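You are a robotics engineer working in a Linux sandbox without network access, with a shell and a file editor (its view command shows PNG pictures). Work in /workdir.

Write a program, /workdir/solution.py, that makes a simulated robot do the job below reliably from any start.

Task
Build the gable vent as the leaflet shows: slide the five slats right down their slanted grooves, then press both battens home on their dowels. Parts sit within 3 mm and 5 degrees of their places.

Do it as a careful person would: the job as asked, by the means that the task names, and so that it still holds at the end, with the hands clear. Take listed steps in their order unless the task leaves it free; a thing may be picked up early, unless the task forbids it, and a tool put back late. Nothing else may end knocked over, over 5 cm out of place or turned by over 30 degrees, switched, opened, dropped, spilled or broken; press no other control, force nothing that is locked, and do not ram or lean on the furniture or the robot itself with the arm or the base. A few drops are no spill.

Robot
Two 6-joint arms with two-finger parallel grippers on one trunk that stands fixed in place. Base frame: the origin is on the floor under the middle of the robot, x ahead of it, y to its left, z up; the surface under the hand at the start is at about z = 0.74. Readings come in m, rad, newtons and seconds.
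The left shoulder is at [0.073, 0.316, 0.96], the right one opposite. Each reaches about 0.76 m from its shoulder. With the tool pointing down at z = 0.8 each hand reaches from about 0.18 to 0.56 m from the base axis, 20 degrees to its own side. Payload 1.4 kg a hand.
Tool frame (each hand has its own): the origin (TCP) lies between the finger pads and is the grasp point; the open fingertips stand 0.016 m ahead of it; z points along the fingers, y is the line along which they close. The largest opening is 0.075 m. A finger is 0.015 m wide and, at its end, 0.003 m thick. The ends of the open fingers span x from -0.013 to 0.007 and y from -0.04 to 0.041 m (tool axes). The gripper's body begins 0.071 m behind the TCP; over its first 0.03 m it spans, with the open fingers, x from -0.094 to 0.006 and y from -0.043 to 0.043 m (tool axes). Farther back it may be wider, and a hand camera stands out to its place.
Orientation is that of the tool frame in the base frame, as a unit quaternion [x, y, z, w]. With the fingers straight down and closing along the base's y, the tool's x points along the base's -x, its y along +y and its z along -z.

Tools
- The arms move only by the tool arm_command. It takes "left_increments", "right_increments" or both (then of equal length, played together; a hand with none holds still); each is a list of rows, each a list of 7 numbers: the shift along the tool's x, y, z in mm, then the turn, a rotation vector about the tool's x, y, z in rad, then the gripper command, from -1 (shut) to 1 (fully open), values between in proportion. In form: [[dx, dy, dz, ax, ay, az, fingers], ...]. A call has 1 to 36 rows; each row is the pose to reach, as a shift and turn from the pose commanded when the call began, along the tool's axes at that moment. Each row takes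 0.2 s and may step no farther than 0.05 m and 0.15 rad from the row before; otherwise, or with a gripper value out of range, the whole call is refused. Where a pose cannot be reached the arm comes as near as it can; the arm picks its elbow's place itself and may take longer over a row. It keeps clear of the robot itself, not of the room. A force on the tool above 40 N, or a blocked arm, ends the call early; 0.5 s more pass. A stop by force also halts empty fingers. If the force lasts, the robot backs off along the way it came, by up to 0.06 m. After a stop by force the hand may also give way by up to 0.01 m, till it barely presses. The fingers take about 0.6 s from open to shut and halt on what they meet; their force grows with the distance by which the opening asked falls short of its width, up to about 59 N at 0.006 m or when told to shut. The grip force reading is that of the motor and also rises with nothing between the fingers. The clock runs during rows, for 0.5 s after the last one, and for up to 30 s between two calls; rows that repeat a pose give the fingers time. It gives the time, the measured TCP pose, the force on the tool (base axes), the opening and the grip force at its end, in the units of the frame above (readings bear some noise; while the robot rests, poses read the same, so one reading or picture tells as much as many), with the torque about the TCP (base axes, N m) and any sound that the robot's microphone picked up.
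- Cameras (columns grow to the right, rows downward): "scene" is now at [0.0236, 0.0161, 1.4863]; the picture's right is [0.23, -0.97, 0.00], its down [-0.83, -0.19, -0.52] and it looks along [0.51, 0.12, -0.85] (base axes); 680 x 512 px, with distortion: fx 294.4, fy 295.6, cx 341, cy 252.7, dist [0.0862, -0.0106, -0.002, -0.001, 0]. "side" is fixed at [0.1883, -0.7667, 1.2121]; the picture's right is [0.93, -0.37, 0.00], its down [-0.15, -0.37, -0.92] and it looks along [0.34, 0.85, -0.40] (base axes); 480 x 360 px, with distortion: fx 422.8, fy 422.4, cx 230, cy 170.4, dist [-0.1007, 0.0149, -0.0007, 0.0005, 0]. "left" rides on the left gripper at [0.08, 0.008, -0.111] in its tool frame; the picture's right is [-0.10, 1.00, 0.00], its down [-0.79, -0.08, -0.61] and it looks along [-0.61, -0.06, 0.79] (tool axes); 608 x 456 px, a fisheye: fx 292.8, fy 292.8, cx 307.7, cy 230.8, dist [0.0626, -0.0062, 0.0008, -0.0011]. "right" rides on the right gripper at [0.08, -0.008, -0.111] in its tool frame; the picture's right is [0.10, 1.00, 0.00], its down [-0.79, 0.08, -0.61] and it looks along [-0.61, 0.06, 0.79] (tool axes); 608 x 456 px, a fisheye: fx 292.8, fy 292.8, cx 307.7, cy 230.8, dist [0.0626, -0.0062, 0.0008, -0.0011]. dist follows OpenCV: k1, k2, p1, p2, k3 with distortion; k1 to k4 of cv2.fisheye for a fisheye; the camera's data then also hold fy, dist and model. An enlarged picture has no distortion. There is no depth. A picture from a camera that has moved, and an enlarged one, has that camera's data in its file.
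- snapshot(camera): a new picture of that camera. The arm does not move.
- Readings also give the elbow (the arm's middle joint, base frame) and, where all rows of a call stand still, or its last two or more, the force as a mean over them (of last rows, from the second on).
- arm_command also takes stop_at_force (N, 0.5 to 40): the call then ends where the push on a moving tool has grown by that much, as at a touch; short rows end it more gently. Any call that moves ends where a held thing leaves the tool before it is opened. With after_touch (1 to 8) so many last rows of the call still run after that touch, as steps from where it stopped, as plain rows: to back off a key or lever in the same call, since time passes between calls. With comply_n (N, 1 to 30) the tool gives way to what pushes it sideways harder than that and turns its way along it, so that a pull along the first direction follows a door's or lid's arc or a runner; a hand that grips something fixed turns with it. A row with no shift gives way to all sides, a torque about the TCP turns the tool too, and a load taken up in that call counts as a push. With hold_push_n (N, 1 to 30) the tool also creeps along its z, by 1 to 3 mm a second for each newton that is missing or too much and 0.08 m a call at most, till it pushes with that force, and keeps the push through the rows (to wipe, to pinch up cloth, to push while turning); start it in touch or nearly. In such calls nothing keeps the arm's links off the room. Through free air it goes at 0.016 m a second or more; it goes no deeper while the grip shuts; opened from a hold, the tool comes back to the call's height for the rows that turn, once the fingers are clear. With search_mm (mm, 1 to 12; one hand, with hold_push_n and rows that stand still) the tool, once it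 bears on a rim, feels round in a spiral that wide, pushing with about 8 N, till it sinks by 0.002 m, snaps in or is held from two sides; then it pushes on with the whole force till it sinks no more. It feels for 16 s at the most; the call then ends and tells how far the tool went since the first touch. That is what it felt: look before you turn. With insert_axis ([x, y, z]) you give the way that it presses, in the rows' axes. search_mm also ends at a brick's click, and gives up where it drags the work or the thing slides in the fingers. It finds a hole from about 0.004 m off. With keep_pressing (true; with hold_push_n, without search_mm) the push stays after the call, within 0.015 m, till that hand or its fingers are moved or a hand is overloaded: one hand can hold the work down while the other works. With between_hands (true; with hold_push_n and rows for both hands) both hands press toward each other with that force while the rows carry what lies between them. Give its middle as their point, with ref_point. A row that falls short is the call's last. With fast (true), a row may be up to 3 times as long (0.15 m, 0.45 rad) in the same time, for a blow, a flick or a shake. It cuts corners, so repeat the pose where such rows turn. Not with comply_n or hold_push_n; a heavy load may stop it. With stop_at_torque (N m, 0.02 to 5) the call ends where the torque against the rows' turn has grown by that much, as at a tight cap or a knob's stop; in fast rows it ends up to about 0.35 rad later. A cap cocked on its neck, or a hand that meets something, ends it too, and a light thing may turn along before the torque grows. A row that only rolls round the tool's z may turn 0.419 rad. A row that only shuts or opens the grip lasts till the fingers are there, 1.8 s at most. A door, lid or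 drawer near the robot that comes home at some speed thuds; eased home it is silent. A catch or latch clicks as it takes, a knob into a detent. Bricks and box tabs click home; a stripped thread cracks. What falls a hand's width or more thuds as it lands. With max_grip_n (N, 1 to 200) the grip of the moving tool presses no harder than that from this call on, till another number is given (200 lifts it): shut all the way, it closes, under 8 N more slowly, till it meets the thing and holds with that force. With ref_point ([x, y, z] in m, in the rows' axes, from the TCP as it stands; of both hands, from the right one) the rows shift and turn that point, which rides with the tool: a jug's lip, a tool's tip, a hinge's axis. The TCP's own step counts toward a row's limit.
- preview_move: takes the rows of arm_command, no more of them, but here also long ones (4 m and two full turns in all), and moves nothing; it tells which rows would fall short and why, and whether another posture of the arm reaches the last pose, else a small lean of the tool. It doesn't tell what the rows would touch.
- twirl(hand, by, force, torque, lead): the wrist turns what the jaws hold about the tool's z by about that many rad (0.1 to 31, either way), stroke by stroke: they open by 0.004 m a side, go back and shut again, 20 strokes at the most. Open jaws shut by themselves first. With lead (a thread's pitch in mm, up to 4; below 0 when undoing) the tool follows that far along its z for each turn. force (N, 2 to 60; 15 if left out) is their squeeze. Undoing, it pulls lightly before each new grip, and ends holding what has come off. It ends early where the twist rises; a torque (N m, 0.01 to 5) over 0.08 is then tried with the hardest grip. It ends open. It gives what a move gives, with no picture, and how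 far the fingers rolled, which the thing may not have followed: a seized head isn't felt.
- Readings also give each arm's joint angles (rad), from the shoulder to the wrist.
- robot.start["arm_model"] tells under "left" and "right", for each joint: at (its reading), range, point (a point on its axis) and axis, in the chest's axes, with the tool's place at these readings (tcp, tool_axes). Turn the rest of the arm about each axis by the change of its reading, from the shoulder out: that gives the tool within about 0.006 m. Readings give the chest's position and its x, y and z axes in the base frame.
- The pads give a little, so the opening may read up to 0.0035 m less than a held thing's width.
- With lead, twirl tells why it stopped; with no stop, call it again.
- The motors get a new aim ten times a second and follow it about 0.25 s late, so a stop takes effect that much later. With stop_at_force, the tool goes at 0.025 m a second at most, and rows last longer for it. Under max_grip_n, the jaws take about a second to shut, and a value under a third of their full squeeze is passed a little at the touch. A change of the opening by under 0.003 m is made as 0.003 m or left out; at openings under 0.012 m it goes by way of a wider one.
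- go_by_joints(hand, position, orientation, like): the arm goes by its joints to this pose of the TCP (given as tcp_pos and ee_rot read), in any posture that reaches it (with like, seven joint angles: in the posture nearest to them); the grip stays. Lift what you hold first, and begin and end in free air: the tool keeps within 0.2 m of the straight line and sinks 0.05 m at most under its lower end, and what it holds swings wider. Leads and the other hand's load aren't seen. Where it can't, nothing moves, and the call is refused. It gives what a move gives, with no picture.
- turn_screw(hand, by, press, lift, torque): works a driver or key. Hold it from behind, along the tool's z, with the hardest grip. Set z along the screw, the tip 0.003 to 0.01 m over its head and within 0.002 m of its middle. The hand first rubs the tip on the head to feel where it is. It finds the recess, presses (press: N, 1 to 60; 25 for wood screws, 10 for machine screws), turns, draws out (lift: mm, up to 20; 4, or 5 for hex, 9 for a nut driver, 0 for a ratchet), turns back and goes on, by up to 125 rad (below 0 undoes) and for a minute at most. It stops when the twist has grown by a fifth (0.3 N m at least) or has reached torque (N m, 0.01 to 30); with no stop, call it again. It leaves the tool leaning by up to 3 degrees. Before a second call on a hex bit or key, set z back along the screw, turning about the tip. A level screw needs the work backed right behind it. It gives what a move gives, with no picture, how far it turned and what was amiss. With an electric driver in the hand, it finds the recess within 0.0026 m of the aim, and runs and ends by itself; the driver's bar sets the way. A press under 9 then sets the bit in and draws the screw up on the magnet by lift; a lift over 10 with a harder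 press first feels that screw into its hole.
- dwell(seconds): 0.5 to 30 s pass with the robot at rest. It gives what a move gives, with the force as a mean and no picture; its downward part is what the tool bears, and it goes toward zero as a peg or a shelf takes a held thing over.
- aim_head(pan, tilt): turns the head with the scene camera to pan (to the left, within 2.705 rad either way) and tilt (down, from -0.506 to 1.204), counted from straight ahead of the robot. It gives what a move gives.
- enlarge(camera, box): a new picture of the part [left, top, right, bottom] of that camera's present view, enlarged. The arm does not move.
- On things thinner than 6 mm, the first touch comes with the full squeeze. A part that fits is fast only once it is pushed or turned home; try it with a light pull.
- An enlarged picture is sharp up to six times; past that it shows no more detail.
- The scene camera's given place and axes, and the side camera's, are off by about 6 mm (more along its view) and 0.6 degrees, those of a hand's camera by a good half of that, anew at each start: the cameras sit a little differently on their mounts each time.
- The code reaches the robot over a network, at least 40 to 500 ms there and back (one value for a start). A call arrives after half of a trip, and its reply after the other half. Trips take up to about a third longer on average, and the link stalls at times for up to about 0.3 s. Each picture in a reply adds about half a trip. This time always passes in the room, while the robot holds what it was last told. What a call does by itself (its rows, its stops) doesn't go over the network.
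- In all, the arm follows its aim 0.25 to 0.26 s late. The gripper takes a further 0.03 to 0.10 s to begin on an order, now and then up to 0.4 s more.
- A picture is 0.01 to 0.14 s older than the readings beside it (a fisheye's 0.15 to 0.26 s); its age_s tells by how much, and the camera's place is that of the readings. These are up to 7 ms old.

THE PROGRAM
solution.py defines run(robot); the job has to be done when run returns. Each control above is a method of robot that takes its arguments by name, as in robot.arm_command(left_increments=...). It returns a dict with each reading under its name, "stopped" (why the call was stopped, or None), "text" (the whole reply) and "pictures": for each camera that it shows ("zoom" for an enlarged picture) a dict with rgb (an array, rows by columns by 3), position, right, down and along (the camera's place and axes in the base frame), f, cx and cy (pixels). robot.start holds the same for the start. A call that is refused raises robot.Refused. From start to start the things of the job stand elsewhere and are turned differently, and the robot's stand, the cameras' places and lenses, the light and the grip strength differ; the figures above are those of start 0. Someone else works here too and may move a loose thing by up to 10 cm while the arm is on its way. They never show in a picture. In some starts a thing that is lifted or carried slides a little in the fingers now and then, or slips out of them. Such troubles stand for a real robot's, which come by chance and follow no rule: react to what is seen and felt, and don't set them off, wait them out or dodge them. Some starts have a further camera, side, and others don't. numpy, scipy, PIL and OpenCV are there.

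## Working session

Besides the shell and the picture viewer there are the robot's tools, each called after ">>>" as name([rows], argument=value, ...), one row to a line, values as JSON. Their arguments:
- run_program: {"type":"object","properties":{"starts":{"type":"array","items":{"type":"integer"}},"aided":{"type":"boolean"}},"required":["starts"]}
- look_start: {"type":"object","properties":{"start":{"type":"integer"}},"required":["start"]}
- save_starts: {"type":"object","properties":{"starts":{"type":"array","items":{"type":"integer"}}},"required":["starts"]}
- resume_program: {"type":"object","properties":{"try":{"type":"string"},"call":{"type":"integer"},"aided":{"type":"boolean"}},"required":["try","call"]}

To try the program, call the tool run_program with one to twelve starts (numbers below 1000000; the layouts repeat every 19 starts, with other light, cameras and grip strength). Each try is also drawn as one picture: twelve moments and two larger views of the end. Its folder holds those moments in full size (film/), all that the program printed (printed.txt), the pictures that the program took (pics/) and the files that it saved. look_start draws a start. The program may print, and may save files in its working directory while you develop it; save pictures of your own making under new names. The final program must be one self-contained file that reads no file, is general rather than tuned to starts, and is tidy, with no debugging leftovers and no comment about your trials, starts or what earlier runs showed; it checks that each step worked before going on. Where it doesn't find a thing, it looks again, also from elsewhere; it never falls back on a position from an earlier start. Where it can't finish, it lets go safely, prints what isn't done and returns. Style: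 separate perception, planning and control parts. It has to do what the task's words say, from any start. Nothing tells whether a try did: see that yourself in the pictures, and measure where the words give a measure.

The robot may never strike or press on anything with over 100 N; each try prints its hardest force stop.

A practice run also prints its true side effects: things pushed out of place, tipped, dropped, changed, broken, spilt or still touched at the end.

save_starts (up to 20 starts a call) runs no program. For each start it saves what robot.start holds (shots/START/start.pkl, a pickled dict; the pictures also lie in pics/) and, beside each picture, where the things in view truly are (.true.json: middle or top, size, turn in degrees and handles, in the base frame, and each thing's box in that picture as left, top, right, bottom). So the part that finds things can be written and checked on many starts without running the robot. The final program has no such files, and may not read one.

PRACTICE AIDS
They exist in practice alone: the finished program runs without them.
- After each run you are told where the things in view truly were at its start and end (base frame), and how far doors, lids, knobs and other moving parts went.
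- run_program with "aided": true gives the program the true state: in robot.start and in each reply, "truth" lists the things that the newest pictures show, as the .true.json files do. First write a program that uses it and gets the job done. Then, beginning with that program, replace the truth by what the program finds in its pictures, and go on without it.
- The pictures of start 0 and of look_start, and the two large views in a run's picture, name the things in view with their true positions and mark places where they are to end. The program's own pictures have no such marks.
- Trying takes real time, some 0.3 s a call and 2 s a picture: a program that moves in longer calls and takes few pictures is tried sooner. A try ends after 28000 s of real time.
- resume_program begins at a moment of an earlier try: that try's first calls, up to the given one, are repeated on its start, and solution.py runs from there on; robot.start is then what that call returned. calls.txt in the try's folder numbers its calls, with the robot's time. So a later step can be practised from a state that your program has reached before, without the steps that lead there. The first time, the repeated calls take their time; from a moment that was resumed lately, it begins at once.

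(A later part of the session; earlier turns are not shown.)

```bash
cd /workdir && cat src/f_bench.py src/g_plan.py
```

```text
# =============================================================================
# Perception: what stands where on the bench
# =============================================================================

SEEN = 0.58          # the support from which a body counts as seen
ENOUGH_EDGES = 12    # with less than this in view, nothing is concluded
STILL = on_bench(1 * MM, 0.3 * DEG)
NUDGED = on_bench(4 * MM, 1.5 * DEG)
UNMOVED = spreads(0.4 * MM, 0.08 * DEG)
IN_HAND = (3 * MM, 0.5 * MM, 3 * MM, 0.7 * DEG, 2 * DEG, 0.4 * DEG)
SLID = (8 * MM, 0.5 * MM, 6 * MM, 0.7 * DEG, 5 * DEG, 0.4 * DEG)
IN_SLOT = (2 * MM, 2.5 * MM, 0, 4.5 * DEG, 0, 0.4 * DEG)
IN_GROOVE = (1 * MM, 0.3 * MM, 8 * MM, 0.3 * DEG, 2.5 * DEG, 0.1 * DEG)
ON_DOWELS = (0.4 * MM, 0.4 * MM, 4 * MM, 1 * DEG, 1.5 * DEG, 0.15 * DEG)


class Bench:
    """The world model, and the looking that keeps it up to date."""

    AREA = (0.22, -0.75), (0.82, 0.75)
    WORK_DEPTH = 0.40

    def __init__(self, rig):
        self.rig = rig
        self.frame = Body(FRAME, shift(z=FRAME_TOP))
        self.rack = Body(RACK, flat(0, 0, RACK_SLAT_Z, -90 * DEG))
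        self.slats = [Body(SLAT, rack_slot(slot), base=self.rack) for slot in range(GROOVES)]
        self.battens = [Body(BATTEN, shift(z=BENCH_Z + BATTEN_SIZE[2] / 2)) for _ in range(2)]
        self.found = []
        self.head, self.wide_view = None, None
        self.front = None
        for arm in rig.arms:
            arm.lens = self._lens_place(arm, rig.robot.start['pictures'][arm.side])

    @staticmethod
    def _lens_place(arm, data):
        """Finds where a hand camera sits on its gripper from the way that it sees the open fingers."""
        reported = inverse(arm.reading) @ reported_place(data)
        lens = Estimate(reported, spreads(3.5 * MM, 0.35 * DEG))
        scene = Scene([Picture(data, lens, matter=darkness)], [Body(FINGERS, np.eye(4))])
        scene.search(lens)
        scene.refine([lens])
        return Estimate(lens.pose if scene.support()[0] > 0.7 else reported, base=arm.hand)

    def bodies(self):
        everything = [self.frame, self.rack, *self.slats, *self.battens]
        return [body for body in everything if any(body.rides_on(root) for root in self.found) or self.is_held(body)]

    def is_held(self, body):
        return any(body.rides_on(arm.hand) for arm in self.rig.arms)

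    def riders(self, root):
        return [body for body in (self.frame, *self.slats, *self.battens) if body.rides_on(root)]

    def take_up(self, arm, part, hold):
        """Notes that a hand has a part, with the tool at `hold` in the part's axes."""
        self.found = [root for root in self.found if root is not part]
        part.base, part.local = arm.hand, inverse(hold)
        arm.load, arm.held_gap = part, arm.gap

    def put_down(self, arm, base, local):
        part, arm.load = arm.load, None
        part.base, part.local = base, local
        if base is None:
            self.found.append(part)

    def lose(self, arm):
        """Notes that a load has fallen: it is taken to lie below the hand until it has been found."""
        part, arm.load = arm.load, None
        height = FRAME_TOP if part is self.frame else BENCH_Z + BATTEN_SIZE[2] / 2
        part.base, part.local = None, flat(*part.pose[:2, 3], height, yaw_of(part.pose))

    def hand_picture(self, arm):
        data = self.rig.call('snapshot', camera=arm.side)['pictures'][arm.side]
        arm.hand.loosen(UNMOVED if arm.is_placed else arm.calibration.spread(arm.joints))
        return Picture(data, arm.lens, self.rig.screens())

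    def head_picture(self, low, high):
        """An enlarged picture of a part of the bench."""
        corners = self.wide_view.pixels(box_corners((*low, BENCH_Z), (*high, BENCH_Z + 0.09)))
        box = np.clip([corners.min(0), corners.max(0)], 0, self.wide_view.size - 1).astype(int).ravel().tolist()
        return Picture(self.rig.call('enlarge', camera='scene', box=box)['pictures']['zoom'], self.head, self.rig.screens())

    def head_pictures(self):
        (near, right), (far, left) = self.AREA
        edges = np.linspace(right, left, 5)
        return [self.head_picture((near + 0.06, a), (far - 0.06, b)) for a, b in zip(edges, edges[1:])]

    def aim_head(self):
        self.rig.call('aim_head', pan=0.0, tilt=1.0)
        data = self.rig.call('snapshot', camera='scene')['pictures']['scene']
        self.head = Estimate(reported_place(data), (4 * MM, 4 * MM, 7 * MM) + (0.5 * DEG,) * 3)
        self.wide_view = Picture(data, self.head)

    def measure_front(self):
        """The bench's front edge is where the picture gets darker toward the robot all along a line."""
        xs, ys = np.arange(0.2, 0.42, 2 * MM), np.linspace(-0.35, 0.35, 70)
        grid = np.stack(np.meshgrid(xs, ys, [BENCH_Z]), -1)[:, :, 0]
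        brightness = np.log(self.wide_view.sample(self.wide_view.pixels(grid))[..., 1] + 20)
        self.front = xs[2 + np.argmax(np.percentile(brightness[:, 4:] - brightness[:, :-4], 30, axis=0))]

    def find(self, root, pictures, reach=None, also=()):
        """Seeks a thing that rests on the bench, anywhere or within reach of its last place.
        The estimates in `also` are refined along with it. Returns whether it was found."""
        riders = self.riders(root)
        known = [body for body in self.bodies() if not body.rides_on(root)]
        middle, points, outward = top_outline(root, riders)
        low, high = np.array(self.AREA)
        if reach is not None:
            span = reach + np.hypot(*np.abs(points).max(0))
            low, high = np.maximum(low, middle[:2, 3] - span), np.minimum(high, middle[:2, 3] + span)
        scene = Scene(pictures, known + riders + [root] * (root not in riders))
        estimates = [root, *also]
        before, results = [estimate.local for estimate in estimates], []
        for x, y, yaw in PlanView(pictures, middle[2, 3], low, high, known).matches(points, outward, 5):
            for angle in yaw + np.array([0, np.pi]):
                turned = abs(wrap(angle - yaw_of(middle)))
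                if turned > np.pi / 2 and not (root is self.frame and len(riders) == 1):
                    continue
                for estimate, local in zip(estimates, before):
                    estimate.local = local
                root.local = flat(x, y, middle[2, 3], angle) @ inverse(middle) @ root.local
                root.loosen(on_bench(6 * MM, 2 * DEG))
                scene.refine(estimates, riders, reaches=(8, 6, 4, 3, 2, 2))
                share, expected = scene.support(riders)
                results.append((share * min(1, expected / ENOUGH_EDGES), [estimate.local for estimate in estimates]))
        share, places = max(results, key=lambda result: result[0])
        for estimate, local in zip(estimates, places if share > SEEN else before):
            estimate.local = local
        root.loosen(NUDGED)
        self.found = [other for other in self.found if other is not root] + [root] * bool(share > SEEN)
        note('find', root, share, [round(r[0], 2) for r in results])
        return share > SEEN

    def missing(self):
        roots = [self.frame, self.rack] + [part for part in self.slats + self.battens if part.base is None]
        return [root for root in roots if root not in self.found and self.riders(root)]

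    def survey(self):
        """Checks on everything with the head camera and seeks what is missing. Learns how this camera truly stands."""
        pictures = self.head_pictures()
        scene = Scene(pictures, self.bodies())
        for root in list(self.found):
            scene.refine([root.loosen(NUDGED)], self.riders(root))
            share, expected = scene.support(self.riders(root)) if self.riders(root) else (0, 0)
            root.local = root.prior
            note('survey', root, share, expected)
            if expected > ENOUGH_EDGES and share < 0.5:
                self.found.remove(root)
        for root in self.missing():
            if self.find(root, pictures, also=[] if self.found else [self.head]):
                for other in self.found:
                    other.loosen(on_bench(20 * MM, 3 * DEG))
                Scene(pictures, self.bodies()).refine([self.head, *self.found])

    def look(self, arms, loose=(), learn=True):
        """Places the hands by what their cameras see, and refines the `loose` (estimate, spread) pairs with them.
        Returns the scene."""
        pictures = [self.hand_picture(arm) for arm in arms]
        scene = Scene(pictures, self.bodies())
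        for root in self.found:
            root.loosen(STILL)
        for estimate, spread in loose:
            estimate.loosen(spread)
        resting = [body for body in scene.bodies if not self.is_held(body)]
        placed = []
        for arm, picture in zip(arms, pictures):
            if not arm.is_placed:
                scene.search(arm.hand, resting, [picture])
            if any(self.bears_out(scene, self.riders(root), [picture]) for root in self.found):
                placed.append(arm)
            else:
                arm.hand.local = arm.hand.prior
        for estimate, _ in loose:
            scene.search(estimate, self.riders(estimate))
        for arm in placed:
            if arm.load is not None and len(placed) > 1 and not arm.is_placed:
                scene.search(arm.hand)
        estimates = [estimate for estimate, _ in loose]
        estimates += [root for root in self.found if root not in estimates and self.bears_out(scene, self.riders(root))]
        bodies = [body for body in scene.bodies if any(body.rides_on(estimate) for estimate in estimates)]
        scene.refine(estimates + [arm.hand for arm in placed], bodies)
        for arm in placed:
            arm.sighted(learn)
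        watch(scene, arms, placed, estimates)
        return scene

    def inspect(self, arms, root, loose=(), again=True):
        """Looks at a thing that is worked on. If it isn't where it was, it is sought; and then the step has to be
        begun `again`, unless that is waived."""
        scene = self.look(arms, loose)
        parts = self.riders(root) if root is self.rack else [root]
        for slat in parts if root is self.rack else ():
            if self.belies(scene, slat, 0.65):
                scene.search(slat.loosen(IN_SLOT), [slat])
        if any(self.belies(scene, part) for part in parts):
            for estimate, _ in loose:
                estimate.local = estimate.prior
            if not self.find(root, scene.pictures, 0.13) or again:
                raise Setback('a thing is not where it was')
        return scene

    @staticmethod
    def belies(scene, body, least=0.5):
        share, expected = scene.support([body])
        return expected > ENOUGH_EDGES and share < least

    @staticmethod
    def bears_out(scene, bodies, pictures=None, least=SEEN):
        share, expected = scene.support(bodies, pictures) if bodies else (0, 0)
        return share > least and expected > ENOUGH_EDGES


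# =============================================================================
# Planning: clearance, paths and places to look from
# =============================================================================

FINGERS_DOWN = turn('y', np.pi)
THINGS_TOP = BENCH_Z + 0.09


@functools.lru_cache(None)
def skin_of(solids, spacing):
    return np.vstack([solid.skin(spacing) for solid in solids])


def nearest(points, obstacles, least=0.05):
    """The least distance from points to (pose, solid) pairs, if it is under `least`."""
    for place, solid in obstacles:
        corners = apply(place, solid.corners)
        near = points[np.all((points > corners.min(0) - least) & (points < corners.max(0) + least), 1)]
        if len(near):
            least = min(least, solid.distance(apply(inverse(place), near)).min())
    return least


def in_sight(cameras, point):
    """For each pose of a hand camera, whether a point lies in the part of its picture that the gripper leaves free."""
    x, y, z = unit(np.einsum('nji,nj->ni', cameras[:, :3, :3], point - cameras[:, :3, 3])).T
    return (y > -0.65) & (y < np.minimum(np.abs(x) - 0.17, 0.45)) & (z > 0.57)


class Space:
    """Answers where an arm and its load may go."""

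    GAP = 20 * MM     # kept to everything on a long way
    BERTH = 20 * MM   # kept to the other arm on top of that

    def __init__(self, bench):
        self.bench, self.rig = bench, bench.rig
        self.random = np.random.default_rng(0)
        self.setbacks = 0   # in a row; the more there are, the more the choices vary

    def resting(self, ignore=()):
        return [(body.pose, solid) for body in self.bench.bodies()
                if not self.bench.is_held(body) and body not in ignore for solid in body.shape.solids]

    def far_limit(self):
        """Nothing goes farther back than the parts lie or the work needs: the leaflet stands there."""
        return max([self.bench.front + self.bench.WORK_DEPTH]
                   + [apply(place, solid.corners)[:, 0].max() + 10 * MM for place, solid in self.resting()])

    def carried(self, arm):
        """Surface points of the arm's load, in the tool's axes."""
        points = [apply(inverse(arm.pose) @ body.pose, skin_of(tuple(body.shape.solids), 9 * MM))
                  for body in self.bench.bodies() if body.rides_on(arm.hand)]
        return np.vstack(points + [np.zeros((0, 3))])

    def partner(self, arm):
        """The other arm and its load as obstacles."""
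        other = self.rig.other(arm)
        load = [(body, solid) for body in self.bench.bodies() if body.rides_on(other.hand) for solid in body.shape.solids]
        return [(estimate.pose, solid) for estimate, solid in other.solids() + load]

    def gauge(self, arm, partner=None, berth=BERTH):
        """A function that gives the least gap which the arm keeps at given joint readings."""
        things, partner, far = self.resting(), partner or self.partner(arm), self.far_limit()
        gripper = gripper_solids(round(max(arm.gap, arm.opening), 3))
        on_tool = np.vstack([skin_of(tuple(gripper[:4]), 16 * MM), skin_of(tuple(gripper[4:]), 8 * MM), self.carried(arm)])

        def clearance(joints):
            links = [apply(place, skin_of((solid,), 35 * MM)) for place, solid in zip(arm.calibration.links(joints), LINKS)]
            hand = apply(arm.calibration.tool(joints), on_tool)
            points = np.vstack([hand, *links[1:]])
            over_stand = np.maximum(points[:, 0] - STAND_FRONT, points[:, 2] - STAND_TOP).min()
            return min(points[:, 2].min() - BENCH_Z, far + 20 * MM - points[:, 0].max(), over_stand, hand[:, 0].min() - 0.07,
                       nearest(points[points[:, 2] < THINGS_TOP + 0.05], things),
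                       nearest(np.vstack([points, links[0]]), partner, berth + 0.03) - berth)

        return clearance

    def route(self, arm, target):
        """Joint readings that lead to a tool pose, or None. Paths grow from both ends until two of them meet."""
        start, goal, clearance = arm.joints, arm.calibration.joints(target), self.gauge(arm)
        tight = [(end, clearance(end) - 2 * MM) for end in (start, goal)]
        if arm.calibration.room(goal) < 0 or tight[1][1] < -2 * MM:
            return None

        def steps(a, b):
            return np.linspace(a, b, int(np.abs(b - a).max() / 0.04) + 2)[1:]

        def free(a, b):
            return all(clearance(q) >= min(self.GAP, *(gap + 0.04 * np.abs(q - end).max() for end, gap in tight))
                       for q in self.random.permutation(steps(a, b)))

        trees, refusals = ([[start]], [[goal]]), 0
        for attempt in range(240):
            grown, other = trees[attempt % 2], trees[1 - attempt % 2]
            path = grown[self.random.integers(len(grown))]
            if attempt:
                via = self._stray(arm, path[-1], other[0][0], 0.2 + attempt / 100)
                if arm.calibration.room(via) < 0.06 or not free(path[-1], via):
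                    continue
                path = path + [via]
                grown.append(path)
            rest = min(other, key=lambda p: np.linalg.norm(p[-1] - path[-1]))
            if free(path[-1], rest[-1]):
                corners = (path + rest[::-1])[::-1 if attempt % 2 else 1]
                for index in reversed(range(1, len(corners) - 1)):
                    if not refusals and free(corners[index - 1], corners[index + 1]):
                        del corners[index]
                if arm.may_follow(np.vstack(list(map(steps, corners, corners[1:])))):
                    return corners[1:]
                refusals += 1
                if refusals > 3:
                    break
        return None

    def _stray(self, arm, joints, toward, boldness):
        """Joint readings near the given ones: the hand higher up, or drawn in and part of the way on."""
        if self.random.random() < 0.3:
            return arm.calibration.joints(self.above(arm, arm.calibration.tool(joints), self.random.uniform(0.03, 0.1)))
        tuck = self.random.uniform(0, 0.5) * np.array([0, -1, 0.6, 0.3, 0, 0])
        return joints + self.random.uniform(0, 0.7) * (toward - joints) + tuck + self.random.normal(size=6) * 0.25 * boldness

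    @staticmethod
    def above(arm, tool, rise):
        """A pose over the given one, drawn back toward the shoulder as far as the arm's reach asks for."""
        inward = unit((arm.model.base - tool[:3, 3]) * (1, 1, 0))
        places = np.array([shift(*(inward * back + (0, 0, rise))) for back in np.linspace(0, 0.75 * rise, 7)]) @ tool
        return places[np.argmax(np.minimum(arm.room_at(places), min(0.25, arm.room_at(tool)) - 0.02))]

    @staticmethod
    def aside(arm):
        """Where a hand is out of the way and out of the head camera's view of the bench."""
        return shift(0.25, -0.52 * arm.model.sign, 0.99) @ turn('y', -10 * DEG) @ FINGERS_DOWN

    def viewpoints(self, arm, spot, toward, distance, landmarks=(), keep_clear=(), berth=BERTH):
        """Differing tool poses, best first, from which the hand camera sees a spot from about the direction `toward`.
        `landmarks` are (point, cost of not seeing it) pairs."""
        partner = list(keep_clear) or self.partner(arm)
        offsets = np.array([(turn('z', a) @ turn('y', b))[:3, 2] for b in np.arange(0, 61, 12) * DEG
                            for a in np.linspace(0, 2 * np.pi, int(12 * np.sin(b) / 0.4) + 1, endpoint=False)])
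        scales = np.repeat((0.85, 1.0, 1.2, 1.45), len(offsets))
        offsets = np.tile(offsets, (4, 1))
        right = unit(np.cross((0.1, 1.0, 0.0), -offsets))
        eyes = np.array([pose(np.c_[r, np.cross(-o, r), -o], spot + o * distance * s) for r, o, s in zip(right, offsets, scales)])
        costs = np.arccos(np.clip(offsets @ unit(np.array(toward)), -1, 1)) + 1.5 * np.abs(np.log(scales))
        costs += 0.2 * self.setbacks * self.random.normal(size=len(costs))
        # How far the spot lies over and beside the picture's middle.
        glances = np.array([(18, 0), (30, 0), (8, 0), (-4, 0), (22, -18), (22, 18), (5, -30), (5, 30)]) * DEG
        aims = turn('z', np.arange(0, 360, 15) * DEG)[:, None] @ turn('y', -glances[:, 1]) @ turn('x', -glances[:, 0])
        cameras = (eyes[:, None] @ aims.reshape(-1, 4, 4)).reshape(-1, 4, 4)
        eye = np.arange(len(cameras)) // (len(cameras) // len(eyes))
        tools = cameras @ inverse(arm.lens.local)
        joints = arm.calibration.joints(tools)
        room = arm.calibration.room(joints)
        cameras, eye, tools, joints, room = (values[room > 0.12] for values in (cameras, eye, tools, joints, room))
        costs = costs[eye] + 1.5 * np.maximum(0.35 - room, 0) + 0.08 * np.abs(joints - arm.joints).max(1)
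        for point, cost in [(spot, 0.3), *landmarks]:
            hidden = np.any([solid.hides(apply(inverse(place), point), apply(inverse(place), eyes[:, :3, 3]), 0)
                             for place, solid in partner], 0)
            costs += cost * (hidden[eye] | ~in_sight(cameras, point))
        order = np.argsort(costs)[:4000]
        corners = np.vstack([solid.corners for solid in gripper_solids(FULL_OPENING)[::2]])[::3]
        corners = (tools[order, :3] @ np.c_[corners, np.ones(len(corners))].T).transpose(0, 2, 1)
        roomy = np.all([solid.distance(apply(inverse(place), corners)).min(1) > berth + self.GAP for place, solid in partner], 0)
        clearance, given = self.gauge(arm, partner, berth), []
        for index in order[roomy][:500]:
            if all(np.abs(joints[index] - other).max() > 0.4 for other in given) and clearance(joints[index]) > self.GAP:
                given.append(joints[index])
                yield tools[index]
```

```bash
cd /workdir && cat src/h_grips.py
```

```text
# =============================================================================
# Planning: how to hold the parts, and where the frame and the rack have to stand
# =============================================================================

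EITHER_END = turn('z', np.array([0, np.pi]))
SLAT_GRIP_Z = SLAT_SIZE[2] / 2 - 4 * MM
BATTEN_GRIP_Z = 21 * MM - BATTEN_SIZE[2] / 2
WALL_GRIP_Z = -16 * MM
POISED, LET_GO = 120 * MM, np.arange(14, 44, 3) * MM   # heights of a slat over its seat, along the groove
# One corner dips into its groove and is pushed against the groove's back; then the other end follows.
SLAT_ENTRY = ((110.5 * MM, 58 * MM, 5 * DEG), (110.5 * MM, 36 * MM, 5 * DEG), (118.5 * MM, 36 * MM, 5 * DEG),
              (118 * MM, 30 * MM, 2 * DEG), (116 * MM, 24 * MM, 0, -1 * MM), (114 * MM, 18 * MM, 0, 0))
SLAT_RELEASE_OPENING = 18 * MM
SLAT_SLANT, BATTEN_SLANT = 4 * DEG, 9 * DEG
FINGER_ROOM = 26 * MM


def holds(offsets, height, leans):
    """Tool poses in the axes of a part that lies along x and is taken from above, and how awkward each one is."""
    pairs = list(itertools.product(np.array(offsets) * MM, np.array(leans) * DEG))
    return (np.array([shift(offset, 0, height) @ turn('y', lean) @ FINGERS_DOWN for offset, lean in pairs]),
            np.array([abs(offset) / 0.1 + abs(lean) / (60 * DEG) for offset, lean in pairs]))


SLAT_HOLDS = holds((0, -30, 30), SLAT_GRIP_Z, (0, -10, 10, -20))
BATTEN_HOLDS = holds((0, -30, 30, -60, 60), BATTEN_GRIP_Z, (0, -12, 12, -24, 24))
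WALL_HOLDS = holds((0, -40, 40, -80, 80), WALL_GRIP_Z, (0, -20, 20))
RAILS = [shift(y=side * (FRAME_SIZE[1] - WALL) / 2) for side in (-1, 1)]
STILES = [shift(side * (FRAME_SIZE[0] - WALL) / 2) @ turn('z', 90 * DEG) for side in (-1, 1)]


def slat_entry(side, outward, height, roll, across=-1.8 * MM):
    """A slat's pose in its seat's axes, given by the lower corner of the end that goes in first."""
    return (shift(side * outward, across, height) @ turn('y', side * roll)
            @ shift(-side * SLAT_SIZE[0] / 2, 0, SLAT_SIZE[2] / 2))


def strain(arm, tools):
    """How hard tool poses are for an arm: 0 where it has room to spare, infinite where it can't take them."""
    room = arm.room_at(tools)
    return np.where(room < 0.13, np.inf, 4 * np.maximum(0.35 - room, 0) + 6 * np.maximum(0.25 - room, 0))


def cheapest(tools, costs):
    best = np.unravel_index(np.argmin(costs), costs.shape)
    return tools[best], costs[best]


def release_height(groove, hold):
    """How far over its seat a slat has to be let go for the gripper to stay clear of the frame."""
    points = skin_of(tuple(gripper_solids(SLAT_RELEASE_OPENING)), 5 * MM)
    walls = [(np.eye(4), solid) for solid in FRAME.solids]
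    return next((height for height in LET_GO
                 if nearest(apply(slat_seat(groove) @ shift(z=height) @ hold, points), walls) > 4 * MM), LET_GO[-1])


def footprint(body, over=0.0):
    """Points that cover in plan what of a body stands higher than `over` on the bench."""
    points = apply(body.pose, skin_of(tuple(body.shape.solids), 30 * MM))
    points = points[points[:, 2] > BENCH_Z + over]
    return points[np.unique(np.round(points[:, :2] / (8 * MM)), axis=0, return_index=True)[1]]


def outline_gaps(frames, points):
    """For each frame pose, the distance in plan from the frame to the nearest of the points."""
    gaps = np.full(len(frames), np.inf)
    for point in points:
        local = np.einsum('nji,nj->ni', frames[:, :2, :2], point[:2] - frames[:, :2, 3])
        gaps = np.minimum(gaps, (np.abs(local) - FRAME_SIZE[:2] / 2).max(1))
    return gaps


class Planner:
    """Chooses holds, and places for the frame and the rack, so that every step is within the arms' reach."""

    OUT_OF_REACH = 2.5      # the cost of a batten that needs a further move of the frame
    MOVE = 0.6              # the cost of one move of the frame
    LIFTS = ((40 * MM, 0.0), (110 * MM, 0.7), (0.0, 0.4))

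    def __init__(self, space):
        self.space, self.bench, self.rig = space, space.bench, space.rig

    @staticmethod
    def fitting(arm, seats, stages, usual, fresh):
        """The cost of bringing a part to each seat by way of some poses: seats x holds x the part's two ways round.
        Unless a fresh part is meant, the hold that the arm has on its load is the only one."""
        tools, costs = usual if fresh or arm.load is None else (inverse(arm.load.local)[None], np.zeros(1))
        ways = [seats[:, None, None] @ (stage @ EITHER_END @ tools[:, None]) for stage in stages]
        return np.max([strain(arm, way) for way in ways], 0) + costs[:, None]

    def slat_fitting(self, frames, groove):
        stages = shift(z=LET_GO[2]), slat_entry(-1, *SLAT_ENTRY[0]), slat_entry(1, *SLAT_ENTRY[0])
        return self.fitting(self.rig.left, frames @ slat_seat(groove), stages, SLAT_HOLDS, False)

    def batten_fitting(self, frames, stile, fresh=False):
        return self.fitting(self.rig.right, frames @ batten_seat(stile), (shift(), shift(z=35 * MM)), BATTEN_HOLDS, fresh)

    @staticmethod
    def taking(arm, place, usual, slant):
        """The ways to take a resting part with each usual hold, and their costs.
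        The fingers may come in askew by `slant`: the part rights itself as they shut."""
        slants, pivot = np.repeat([0, -slant, slant], 2), shift(z=usual[0][0, 2, 3])
        tools = (pivot @ turn('x', slants) @ np.tile(EITHER_END, (3, 1, 1)) @ inverse(pivot))[:, None] @ usual[0]
        costs = np.maximum(strain(arm, place @ tools), strain(arm, shift(z=25 * MM) @ place @ tools))
        return tools, costs + 3.5 * np.abs(slants)[:, None]

    def slat_hold(self, place, groove):
        """The best hold on a slat that stands in the rack, and its cost."""
        tools, costs = self.taking(self.rig.left, place, SLAT_HOLDS, SLAT_SLANT)
        return cheapest(tools, costs + self.slat_fitting(self.bench.frame.pose[None], groove)[0].min(1))

    def batten_hold(self, batten, stile):
        tools, costs = self.taking(self.rig.right, batten.pose, BATTEN_HOLDS, BATTEN_SLANT)
        return cheapest(tools, costs + self.batten_fitting(self.bench.frame.pose[None], stile)[0].min(1))

    def _pulls(self, frames):
        """For each pull of the rack toward the robot: the pose of its farthest slat, and which frame poses allow it."""
        rack, slats = self.bench.rack.pose, self.bench.riders(self.bench.rack)
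        outline = apply(inverse(rack), np.vstack([footprint(body) for body in (self.bench.rack, *slats)]))
        allowed = np.ones(len(frames), bool)
        least_gap = np.minimum(12 * MM, outline_gaps(frames, apply(rack, outline)))
        for pull in np.arange(0, 131, 10) * MM:
            moved = rack @ shift(y=-pull)
            if pull:
                on_bench_yet = apply(moved, (0, outline[:, 1].min(), 0))[0] > self.bench.front - 35 * MM
                allowed = allowed & on_bench_yet & (outline_gaps(frames, apply(moved, outline)) >= least_gap)
            yield pull, moved @ slats[-1].local, allowed

    def rack_pull(self, groove):
        """How far the rack should come toward the robot, along its length, for its slats to be within reach."""
        costs = {pull: self.slat_hold(place, groove)[1] + 0.4 * (pull > 0) + 4 * pull
                 for pull, place, allowed in self._pulls(self.bench.frame.pose[None]) if allowed[0]}
        return min(costs, key=costs.get)

    def rack_handle(self, distance):
        """The slat by which the rack is best slid that far, and the hold on it."""
        arm, slid = self.rig.left, self.bench.rack.pose @ shift(y=distance)
        options = []
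        for slat in self.bench.riders(self.bench.rack):
            tools, costs = self.taking(arm, slat.pose, SLAT_HOLDS, SLAT_SLANT)
            costs = np.maximum(costs, strain(arm, slid @ slat.local @ tools)) + 2 * SLAT_HOLDS[1]
            options.append((slat, *cheapest(tools, costs)))
        return min(options, key=lambda option: option[2] + abs(option[0].local[1, 3]))[:2]

    def slat_supply(self, frames):
        """For each frame pose, the cost of getting at the farthest slat in the rack."""
        cost = np.full(len(frames), np.inf)
        for _, place, allowed in self._pulls(frames):
            taking = (self.taking(self.rig.left, place, SLAT_HOLDS, SLAT_SLANT)[1] + SLAT_HOLDS[1]).min()
            cost = np.where(allowed, np.minimum(cost, taking), cost)
            if taking == 0:
                break
        return cost

    def batten_costs(self, frames, stiles):
        """What it costs to take a batten and put it on a stile: a list of (batten, stile, cost for each frame pose).
        The other batten's cost on the other stile is included."""
        arm, costs = self.rig.right, {}
        battens = [batten for batten in self.bench.battens if batten.base is not self.bench.frame]
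        sides = [(x * MM, side * BATTEN_SIZE[1] / 2, 0) for x in (-30, 0, 30) for side in (-1, 1)]
        for batten, stile in itertools.product(battens, stiles):
            if batten is arm.load:
                costs[batten, stile] = self.batten_fitting(frames, stile).min((1, 2))
                continue
            taking = self.taking(arm, batten.pose, BATTEN_HOLDS, BATTEN_SLANT)[1].min(0)
            cost = (self.batten_fitting(frames, stile, fresh=True).min(2) + taking).min(1)
            costs[batten, stile] = np.where(outline_gaps(frames, apply(batten.pose, sides)) > FINGER_ROOM, cost, np.inf)
        return [(batten, stile, cost + sum(np.minimum(later, self.OUT_OF_REACH) for (b, s), later in costs.items()
                                           if b is not batten and s != stile))
                for (batten, stile), cost in costs.items() if arm.load in (None, batten)]

    def next_batten(self, stiles):
        """The batten to fit next, and its stile. Taking the nearer one first makes room for the frame."""
        frame = self.bench.frame.pose
        return min(self.batten_costs(frame[None], stiles), key=lambda c: c[2][0] + 3 * apart(c[0].pose, frame)[0])[:2]

    def service(self, frames, grooves, stiles):
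        """The cost of the remaining work for each frame pose; infinite where not even its next part can be done."""
        battens = np.min([cost for *_, cost in self.batten_costs(frames, stiles)], 0) / 2
        if not grooves:
            return battens
        slats = np.max([self.slat_fitting(frames, groove).min((1, 2)) for groove in {grooves[0], grooves[-1]}], 0)
        if self.rig.left.load is None and self.bench.riders(self.bench.rack):
            slats = slats + self.slat_supply(frames)
        return slats + np.minimum(battens, self.OUT_OF_REACH)

    def _gaps(self, frames, over=0.0):
        """For each frame pose, the room to spare beside the things that stand higher than `over` on the bench."""
        others = [body for body in self.bench.bodies() if not body.rides_on(self.bench.frame) and not self.bench.is_held(body)]
        return outline_gaps(frames, [point for body in others for point in footprint(body, over)])

    def _depths(self, frames):
        """How far each frame pose reaches toward the robot and away from it."""
        half = np.abs(frames[:, 0, :2]) @ FRAME_SIZE[:2] / 2
        return frames[:, 0, 3] - half, frames[:, 0, 3] + half

    def _spots(self):
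        """Poses at which the frame can be put down, and how tight each one is."""
        xs, ys, yaws = np.arange(0.38, 0.61, 0.02), np.arange(-0.2, 0.17, 0.01), np.arange(-180, 180, 10) * DEG
        spots = np.array([flat(x, y, FRAME_TOP, yaw) for x, y, yaw in itertools.product(xs, ys, yaws)])
        near, far = self._depths(spots)
        spots = spots[(near > self.bench.front + 8 * MM) & (far < self.space.far_limit())]
        gaps = self._gaps(spots)
        return spots[gaps > 10 * MM], 25 * np.maximum(30 * MM - gaps[gaps > 10 * MM], 0)

    def _way(self, arm, hold, goal, lift):
        """Frame poses from its place to the goal if it can be taken there at that height, else None."""
        start = flat(*self.bench.frame.pose[:2, 3], FRAME_TOP + lift, yaw_of(self.bench.frame.pose))
        shares = np.linspace(0, 1, 13)
        turned = wrap(yaw_of(goal) - yaw_of(start))
        near_limit, far_limit = self.bench.front * (lift == 0), self.space.far_limit() + 10 * MM
        for angle, inward, sideways in itertools.product((turned, turned - np.sign(turned) * 2 * np.pi),
                                                         (0, 0.04, 0.08), (0, -0.03, 0.03)):
            way = start @ turn('z', angle * shares)
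            way[:, :2, 3] += np.outer(shares, (goal - start)[:2, 3]) + np.outer(np.abs(np.sin(np.pi * shares)) ** 0.7, (-inward, sideways))
            near, far = self._depths(way)
            if near.min() > min(near_limit, near[0] - MM) and far.max() < far_limit and arm.room_at(way @ hold).min() > 0.1:
                gaps = self._gaps(way, max(lift - 22 * MM, 0))
                if gaps.min() >= min(15 * MM, gaps[0] - 2 * MM, gaps[-1] - 2 * MM):
                    return list(way)
        return None

    def frame_move(self, arms, grooves, stiles, thrifty=True):
        """The next move of the frame as (arm, hold, poses), or None where it is best left as it stands."""
        here, loaded = self.bench.frame.pose, len(grooves) < GROOVES
        staying = self.service(here[None], grooves, stiles)[0] + 2 * (self.space.setbacks == 3)
        if staying < (self.MOVE if thrifty and not loaded else 1.5):
            return None
        spots, tightness = self._spots()
        walls = RAILS if loaded else RAILS + STILES
        choices = [(arm, wall @ end @ tool, self.MOVE + cost) for arm in arms for wall in walls for end in EITHER_END
                   for tool, cost in zip(*WALL_HOLDS)]
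        strains = np.array([strain(arm, spots @ hold) + tightness for arm, hold, _ in choices]) / 2
        prices = np.array([cost for *_, cost in choices])[:, None]
        to_go = serving = self.service(spots, grooves, stiles)
        for _ in range(2):
            to_go = np.minimum(to_go, (strains + prices + (strains + to_go).min(1, keepdims=True, initial=np.inf)).min(0) + 0.3)
        turns = np.abs(wrap(np.arctan2(spots[:, 1, 0], spots[:, 0, 0]) - yaw_of(here)))
        to_go = np.where(turns < 25 * DEG, serving, to_go)
        costs = to_go + strains + prices + np.linalg.norm((spots - here)[:, :2, 3], axis=1) + (1.0 if loaded else 0.05) * turns
        costs = costs + np.array([strain(arm, here @ hold) / 2 for arm, hold, _ in choices])[:, None]
        best, least = None, staying
        for index in np.argsort(costs, axis=None)[:400]:
            (arm, hold, _), goal, cost = choices[index // len(spots)], spots[index % len(spots)], costs.flat[index]
            for lift, extra in self.LIFTS[2:] if loaded else self.LIFTS:
                way = self._way(arm, hold, goal, lift) if cost + extra < least else None
                if way is not None:
                    best, least = (arm, hold, way), cost + extra
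        note('frame move', staying, least, best and [best[0].side, best[1], best[2][-1]])
        return best
```

```bash
cd /workdir && cat src/i_skills.py
```

```text
# =============================================================================
# Control: taking, carrying and fitting the parts
# =============================================================================

FINGERTIP = 17 * MM
PRESSES = (20, 28, 35)   # newtons, tried in turn until a batten snaps home
ON_THE_DOWELS = DOWEL_HEIGHT - 3 * MM   # an end that is lower than this has its dowel in its hole


def ends(part, seat, half_length):
    """Where the two ends of a part lie from their places in a seat, in the seat's axes."""
    offsets = np.array([(half_length, 0, 0), (-half_length, 0, 0)])
    local = inverse(seat) @ part.pose
    return apply(local, offsets * np.sign(local[0, 0])) - offsets


class Skills:
    """The single steps of the job. Each one checks its result and raises Setback if that isn't right."""

    def __init__(self, rig, bench, space):
        self.rig, self.bench, self.space = rig, bench, space

    def go(self, arm, target):
        path = self.space.route(arm, target)
        if path is None:
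            self.step_aside(self.rig.other(arm))
            path = self.space.route(arm, target)
        if path is None:
            raise Setback(f'the {arm.side} arm finds no free way')
        arm.travel(path)

    def step_aside(self, arm):
        path = self.space.route(arm, self.space.aside(arm))
        if path is not None and apart(arm.pose, self.space.aside(arm))[0] > 0.03:
            arm.travel(path)

    def withdraw(self, arm):
        """Draws a hand that is down among the parts back along its fingers."""
        depth = THINGS_TOP + 30 * MM - arm.pose[2, 3]
        if depth > 0:
            arm.glide(self.space.above(arm, arm.pose @ shift(z=-min(depth, 40 * MM)), max(depth - 30 * MM, 0)))

    def look_from(self, arm, spot, toward, distance=0.27, **wishes):
        """Takes a hand camera to where it sees a spot well. Returns whether there was such a place."""
        for target in itertools.islice(self.space.viewpoints(arm, spot, toward, distance, **wishes), 4):
            path = self.space.route(arm, target)
            if path is not None:
                arm.travel(path)
                return True
        return False

    def sights(self, spots):
        """What a camera should see to tell where some spots lie on the frame."""
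        corners = box_corners((-0.12, -0.14, 5 * MM), (0.12, 0.14, 5 * MM))[::2]
        rim = np.vstack([corners, (corners + corners[[1, 3, 0, 2]]) / 2])
        return [(spot, 0.35) for spot in spots] + [(point, 0.12) for point in apply(self.bench.frame.pose, rim)]

    def observe(self, worker, tools, spots, toward):
        """Brings a hand to the first of the tool poses at which it is to work, and the other one's camera to watch."""
        observer, work = self.rig.other(worker), worker.calibration.joints(np.array(tools))
        self.go(worker, tools[0])
        keep_clear = [(estimate.pose, solid) for joints in work for estimate, solid in worker.solids(joints)]
        keep_clear += self.space.partner(observer)[len(worker.solids()):]
        if not any(self.look_from(observer, spots.mean(0), toward, landmarks=self.sights(spots), keep_clear=keep_clear, berth=berth)
                   and worker.may_follow(work) for berth in (35 * MM, 70 * MM)):
            self.step_aside(observer)
        self.bench.inspect(self.rig.arms, self.bench.frame, [(worker.load, SLID)] if worker.load else [])

    def reach_for(self, arm, part, hold, opening, loose=()):
        """Puts the open fingers round a resting part."""
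        root = part.base or part
        arm.opening = opening
        self.go(arm, self.space.above(arm, part.pose @ hold, 60 * MM))
        self.bench.inspect([arm], root, [(root, NUDGED)])
        arm.glide(part.pose @ hold @ shift(z=-30 * MM), part.pose @ hold @ shift(z=-6 * MM))
        self.bench.inspect([arm], root, loose)
        arm.settle(part.pose @ hold, within=1.8 * MM)

    def grip(self, arm, width):
        arm.close()
        if not width - 8 * MM < arm.gap < width + 3 * MM or arm.gap < 4 * MM:
            arm.open(width + 24 * MM)
            raise Setback(f'the {arm.side} hand missed its grip')

    def take(self, arm, part, hold, size, rise, loose=()):
        """Takes a slat or a batten and lifts it."""
        self.reach_for(arm, part, hold, size[1] + 22 * MM, loose)
        self.grip(arm, size[1])
        tool = inverse(part.pose) @ arm.pose
        end = EITHER_END[int(tool[1, 1] < 0)]
        x, _, z = apply(end, tool[:3, 3])
        fingers = (end @ tool)[:3, 2]
        self.bench.take_up(arm, part, end @ shift(x, 0, z) @ turn('y', np.arctan2(-fingers[0], -fingers[2])) @ FINGERS_DOWN)
        lifted = shift(z=30 * MM) @ arm.pose
        arm.glide(lifted, self.space.above(arm, lifted, rise - 30 * MM))

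    def slide_rack(self, slat, hold, distance):
        """Slides the rack along its length by a slat that stands in it. Returns how far it has gone."""
        arm, rack = self.rig.left, self.bench.rack
        self.reach_for(arm, slat, hold, SLAT_SIZE[1] + 22 * MM, [(slat, IN_SLOT)])
        self.grip(arm, SLAT_SIZE[1])
        start, grip, rest = rack.pose, inverse(rack.pose) @ arm.pose, arm.lead
        goal = start @ shift(y=distance + 5 * MM * np.sign(distance)) @ grip
        arm.glide(goal, pace=0.25)
        arm.settle(goal, within=4 * MM, tries=2)
        arm.glide(arm.pose @ inverse(grip) @ shift(y=-5 * MM * np.sign(distance)) @ grip, lead=rest)
        rack.local = start @ shift(y=(inverse(start) @ arm.pose)[1, 3] - grip[1, 3])
        arm.open(SLAT_SIZE[1] + 22 * MM)
        self.withdraw(arm)
        self.bench.inspect([arm], rack, [(rack, on_bench(6 * MM, 2 * DEG))], again=False)
        return (inverse(start) @ rack.pose)[1, 3]

    def move_frame(self, arm, hold, way):
        """Takes the frame by a wall and lifts or slides it along the given poses."""
        frame = self.bench.frame
        self.step_aside(self.rig.other(arm))
        self.reach_for(arm, frame, hold, WALL + 18 * MM)
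        self.grip(arm, WALL)
        rest = arm.lead
        self.bench.take_up(arm, frame, inverse(frame.pose) @ arm.pose)
        try:
            if way[0][2, 3] > FRAME_TOP:
                arm.glide(way[0] @ hold, pace=0.25)
                arm.settle(way[0] @ hold, within=4 * MM, tries=3)
            arm.glide(*(place @ hold for place in way[1:]), pace=0.4)
            arm.settle(way[-1] @ hold, within=4 * MM, tries=2)
            note('carried', frame); truths('frame')
        finally:
            if not arm.has_dropped():
                arm.glide(flat(*frame.pose[:2, 3], FRAME_TOP, yaw_of(frame.pose)) @ hold, pace=0.2, lead=rest)
                self.bench.put_down(arm, None, flat(*frame.pose[:2, 3], FRAME_TOP, yaw_of(frame.pose)))
                arm.open(WALL + 18 * MM)
        self.withdraw(arm)
        self.bench.inspect([arm], frame, [(frame, on_bench(8 * MM, 3 * DEG))], again=False)

    def align(self, worker, seat, pose_in_seat, within):
        """Brings the held part to a pose in a seat of the frame, by sight of both hand cameras."""
        part, frame = worker.load, self.bench.frame
        for _ in range(4):
            worker.settle(frame.pose @ seat @ pose_in_seat @ inverse(part.local), within)
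            self.bench.inspect(self.rig.arms, frame, [(part, IN_HAND)])
            miss = ends(part, frame.pose @ seat @ pose_in_seat, 0.12)
            note('align', (miss / MM).ravel())
            if np.abs(miss * (1, 1, 0.6)).max() < 1.4 * within:
                return
        if np.abs(miss).max() > 5 * MM:
            raise Setback(f'the {worker.side} hand does not come to rest where it should')

    def insert_slat(self, groove, end):
        """Slides the held slat down its grooves. One end goes in first and shows the other its way."""
        arm, frame, seat = self.rig.left, self.bench.frame, slat_seat(groove)
        slat = arm.load

        def tool(in_seat):
            return frame.pose @ seat @ in_seat @ end @ inverse(slat.local)

        release = release_height(groove, end @ inverse(slat.local))
        side = np.sign(apply(inverse(frame.pose), self.rig.right.model.base)[0])
        mouths = apply(frame.pose @ seat, [(x, 4 * MM, 50 * MM) for x in (-0.11, 0.11)])
        first, *entry = (slat_entry(side, *stage) for stage in SLAT_ENTRY)
        self.observe(arm, [tool(shift(z=POISED)), tool(first), tool(shift(z=release))], mouths,
                     frame.pose[:3, :3] @ (0.5 * side, 0.45, 1))
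        self.align(arm, seat, first @ end, 1.1 * MM)
        rest = arm.lead
        arm.glide(*map(tool, entry), pace=0.12)
        self.bench.inspect(self.rig.arms, frame, [(slat, IN_HAND)])
        places = ends(slat, frame.pose @ seat, SLAT_SIZE[0] / 2)
        note('entered', (places / MM).ravel())
        if np.any(np.abs(places) > np.array([7, 5, 64]) * MM):
            arm.glide(tool(shift(z=POISED)), pace=0.25, lead=rest)
            raise Setback('the slat did not find its grooves')
        arm.glide(tool(shift(z=release)), pace=0.2)
        self.bench.put_down(arm, frame, seat)
        arm.open(SLAT_RELEASE_OPENING)
        arm.glide(arm.pose @ shift(z=-60 * MM))

    def heights(self, part, seat, half_length, spread):
        """How far the ends of a fitted part stand over its seat. The part stays noted at its seat."""
        frame, noted = self.bench.frame, part.local
        for arm in (None, *self.rig.arms):
            if arm is not None:
                spots = apply(frame.pose @ seat, [(x, 0, 20 * MM) for x in (-half_length, half_length)])
                self.step_aside(self.rig.other(arm))
                self.look_from(arm, spots.mean(0), unit(arm.model.base - spots.mean(0)) * 0.6 + AXES[2],
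                               landmarks=self.sights(spots))
            scene = self.bench.inspect(self.rig.arms, frame, [(part, spread)])
            seen, places = self.bench.bears_out(scene, [part], least=0.5), ends(part, frame.pose @ seat, half_length)
            note('heights', places[:, 2] / MM, *scene.support([part]))
            part.local = noted
            if seen:
                return places[:, 2]
        raise Setback('a fitted part is not to be seen in its seat')

    def poke(self, arm, spot, way, forces, holds):
        """Pushes on a spot of the frame's parts with shut fingertips; both it and the way are in the frame's axes."""
        frame, snaps = self.bench.frame, self.rig.snaps
        tools = shift(*spot) @ holds @ shift(z=-FINGERTIP)
        tool, cost = cheapest(tools, strain(arm, frame.pose @ tools) + 0.1 * np.arange(len(tools)))
        if not np.isfinite(cost):
            raise Setback(f'the {arm.side} arm does not reach the spot to push on')

        def touching(depth):
            return frame.pose @ shift(*(depth * way)) @ tool

        arm.opening = 0.0
        self.observe(arm, [shift(z=40 * MM) @ touching(-15 * MM), touching(0)], apply(frame.pose, [spot]), AXES[2])
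        arm.settle(touching(-15 * MM))
        self.bench.inspect(self.rig.arms, frame)
        rest = arm.lead
        arm.glide(touching(-15 * MM), touching(6 * MM), pace=0.15)
        for force in forces:
            if self.rig.snaps == snaps:
                arm.press(force * frame.pose[:3, :3] @ way, rest)
        arm.glide(touching(-30 * MM), lead=rest)
        self.withdraw(arm)

    def push_slat(self, groove, heights):
        """Pushes a slat that has stuck down its grooves, nearer to its higher end."""
        seat = slat_seat(groove)
        spot = apply(seat, (np.clip(8 * (heights[0] - heights[1]), -0.06, 0.06), 0, SLAT_SIZE[2] / 2 + heights.mean()))
        leans = turn('x', np.array([15, 0, 25]) * DEG)[:, None] @ EITHER_END @ FINGERS_DOWN
        self.poke(self.rig.left, spot, -seat[:3, 2], (10, 10), leans.reshape(-1, 4, 4))

    def push_batten(self, stile, heights):
        """Presses on a batten that is not yet home, by its higher end."""
        end = int(heights[1] > heights[0])
        spot = apply(batten_seat(stile), ((0.11, -0.11)[end], 0, BATTEN_SIZE[2] / 2 + heights[end]))
        leans = turn('z', np.arange(0, 360, 45) * DEG) @ turn('y', np.array([0, 12, -12]) * DEG)[:, None] @ FINGERS_DOWN
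        leans = leans.reshape(-1, 4, 4)
        arm = min(self.rig.arms, key=lambda a: strain(a, self.bench.frame.pose @ shift(*spot) @ leans).min())
        self.poke(arm, spot, -AXES[2], PRESSES, leans)

    def seek_dowels(self, arm, seat, places, width):
        """Sweeps those ends of the held batten that still stand on top of their dowels to and fro, keeping the push."""
        high, start, targets = places[:, 2] > ON_THE_DOWELS, inverse(seat) @ arm.pose, []
        pattern = ((0, 1), (0, -1), (0, 0)) + ((0.6, 0), (0.6, 1), (-0.6, 1), (-0.6, -1), (0.6, -1), (0, 0)) * bool(high.all())
        for along, across in np.array(pattern) * width:
            moves = high * (across * -np.sign(places[high, 1].mean()) - places[:, 1])
            targets.append(seat @ shift(along - high.all() * places[:, 0].mean(), moves.mean())
                           @ turn('z', (moves[0] - moves[1]) / (2 * DOWEL_Y)) @ start)
        arm.glide(*targets, pace=0.08)

    def place_batten(self, stile, end):
        """Sets the held batten on its dowels and presses it down."""
        arm, frame, seat = self.rig.right, self.bench.frame, batten_seat(stile)
        batten = arm.load

        def tool(height):
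            return frame.pose @ seat @ shift(z=height) @ end @ inverse(batten.local)

        holes = apply(frame.pose @ seat, [(x, 0, 30 * MM) for x in (-DOWEL_Y, DOWEL_Y)])
        outward = unit((self.rig.left.model.base - holes.mean(0)) * (1, 1, 0))
        self.observe(arm, [tool(45 * MM), tool(0), tool(-25 * MM)], holes, 0.6 * outward + AXES[2])
        self.align(arm, seat, shift(z=DOWEL_HEIGHT + 5 * MM) @ end, 0.8 * MM)
        rest, snaps = arm.lead, self.rig.snaps
        arm.glide(tool(-10 * MM), pace=0.1)
        for sweep in (6 * MM, 10 * MM, None):
            self.bench.inspect(self.rig.arms, frame, [(batten, IN_HAND)])
            places = ends(batten, frame.pose @ seat, DOWEL_Y)
            note('entered', (places / MM).ravel()); truths('batten')
            if places[:, 2].max() < ON_THE_DOWELS and np.abs(places[:, :2]).max() < 4 * MM:
                break
            if sweep is None or np.abs(places[:, :2]).max() > 9 * MM:
                arm.glide(tool(30 * MM), pace=0.25, lead=rest)
                raise Setback('the batten did not find its dowels')
            self.seek_dowels(arm, frame.pose @ seat, places, sweep)
        for force in PRESSES:
            if self.rig.snaps == snaps:
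                arm.press(-force * AXES[2], rest)
        arm.follow([arm.joints], lead=rest)
        self.bench.put_down(arm, frame, seat)
        arm.open(BATTEN_SIZE[1] + 16 * MM)
        self.withdraw(arm)
```

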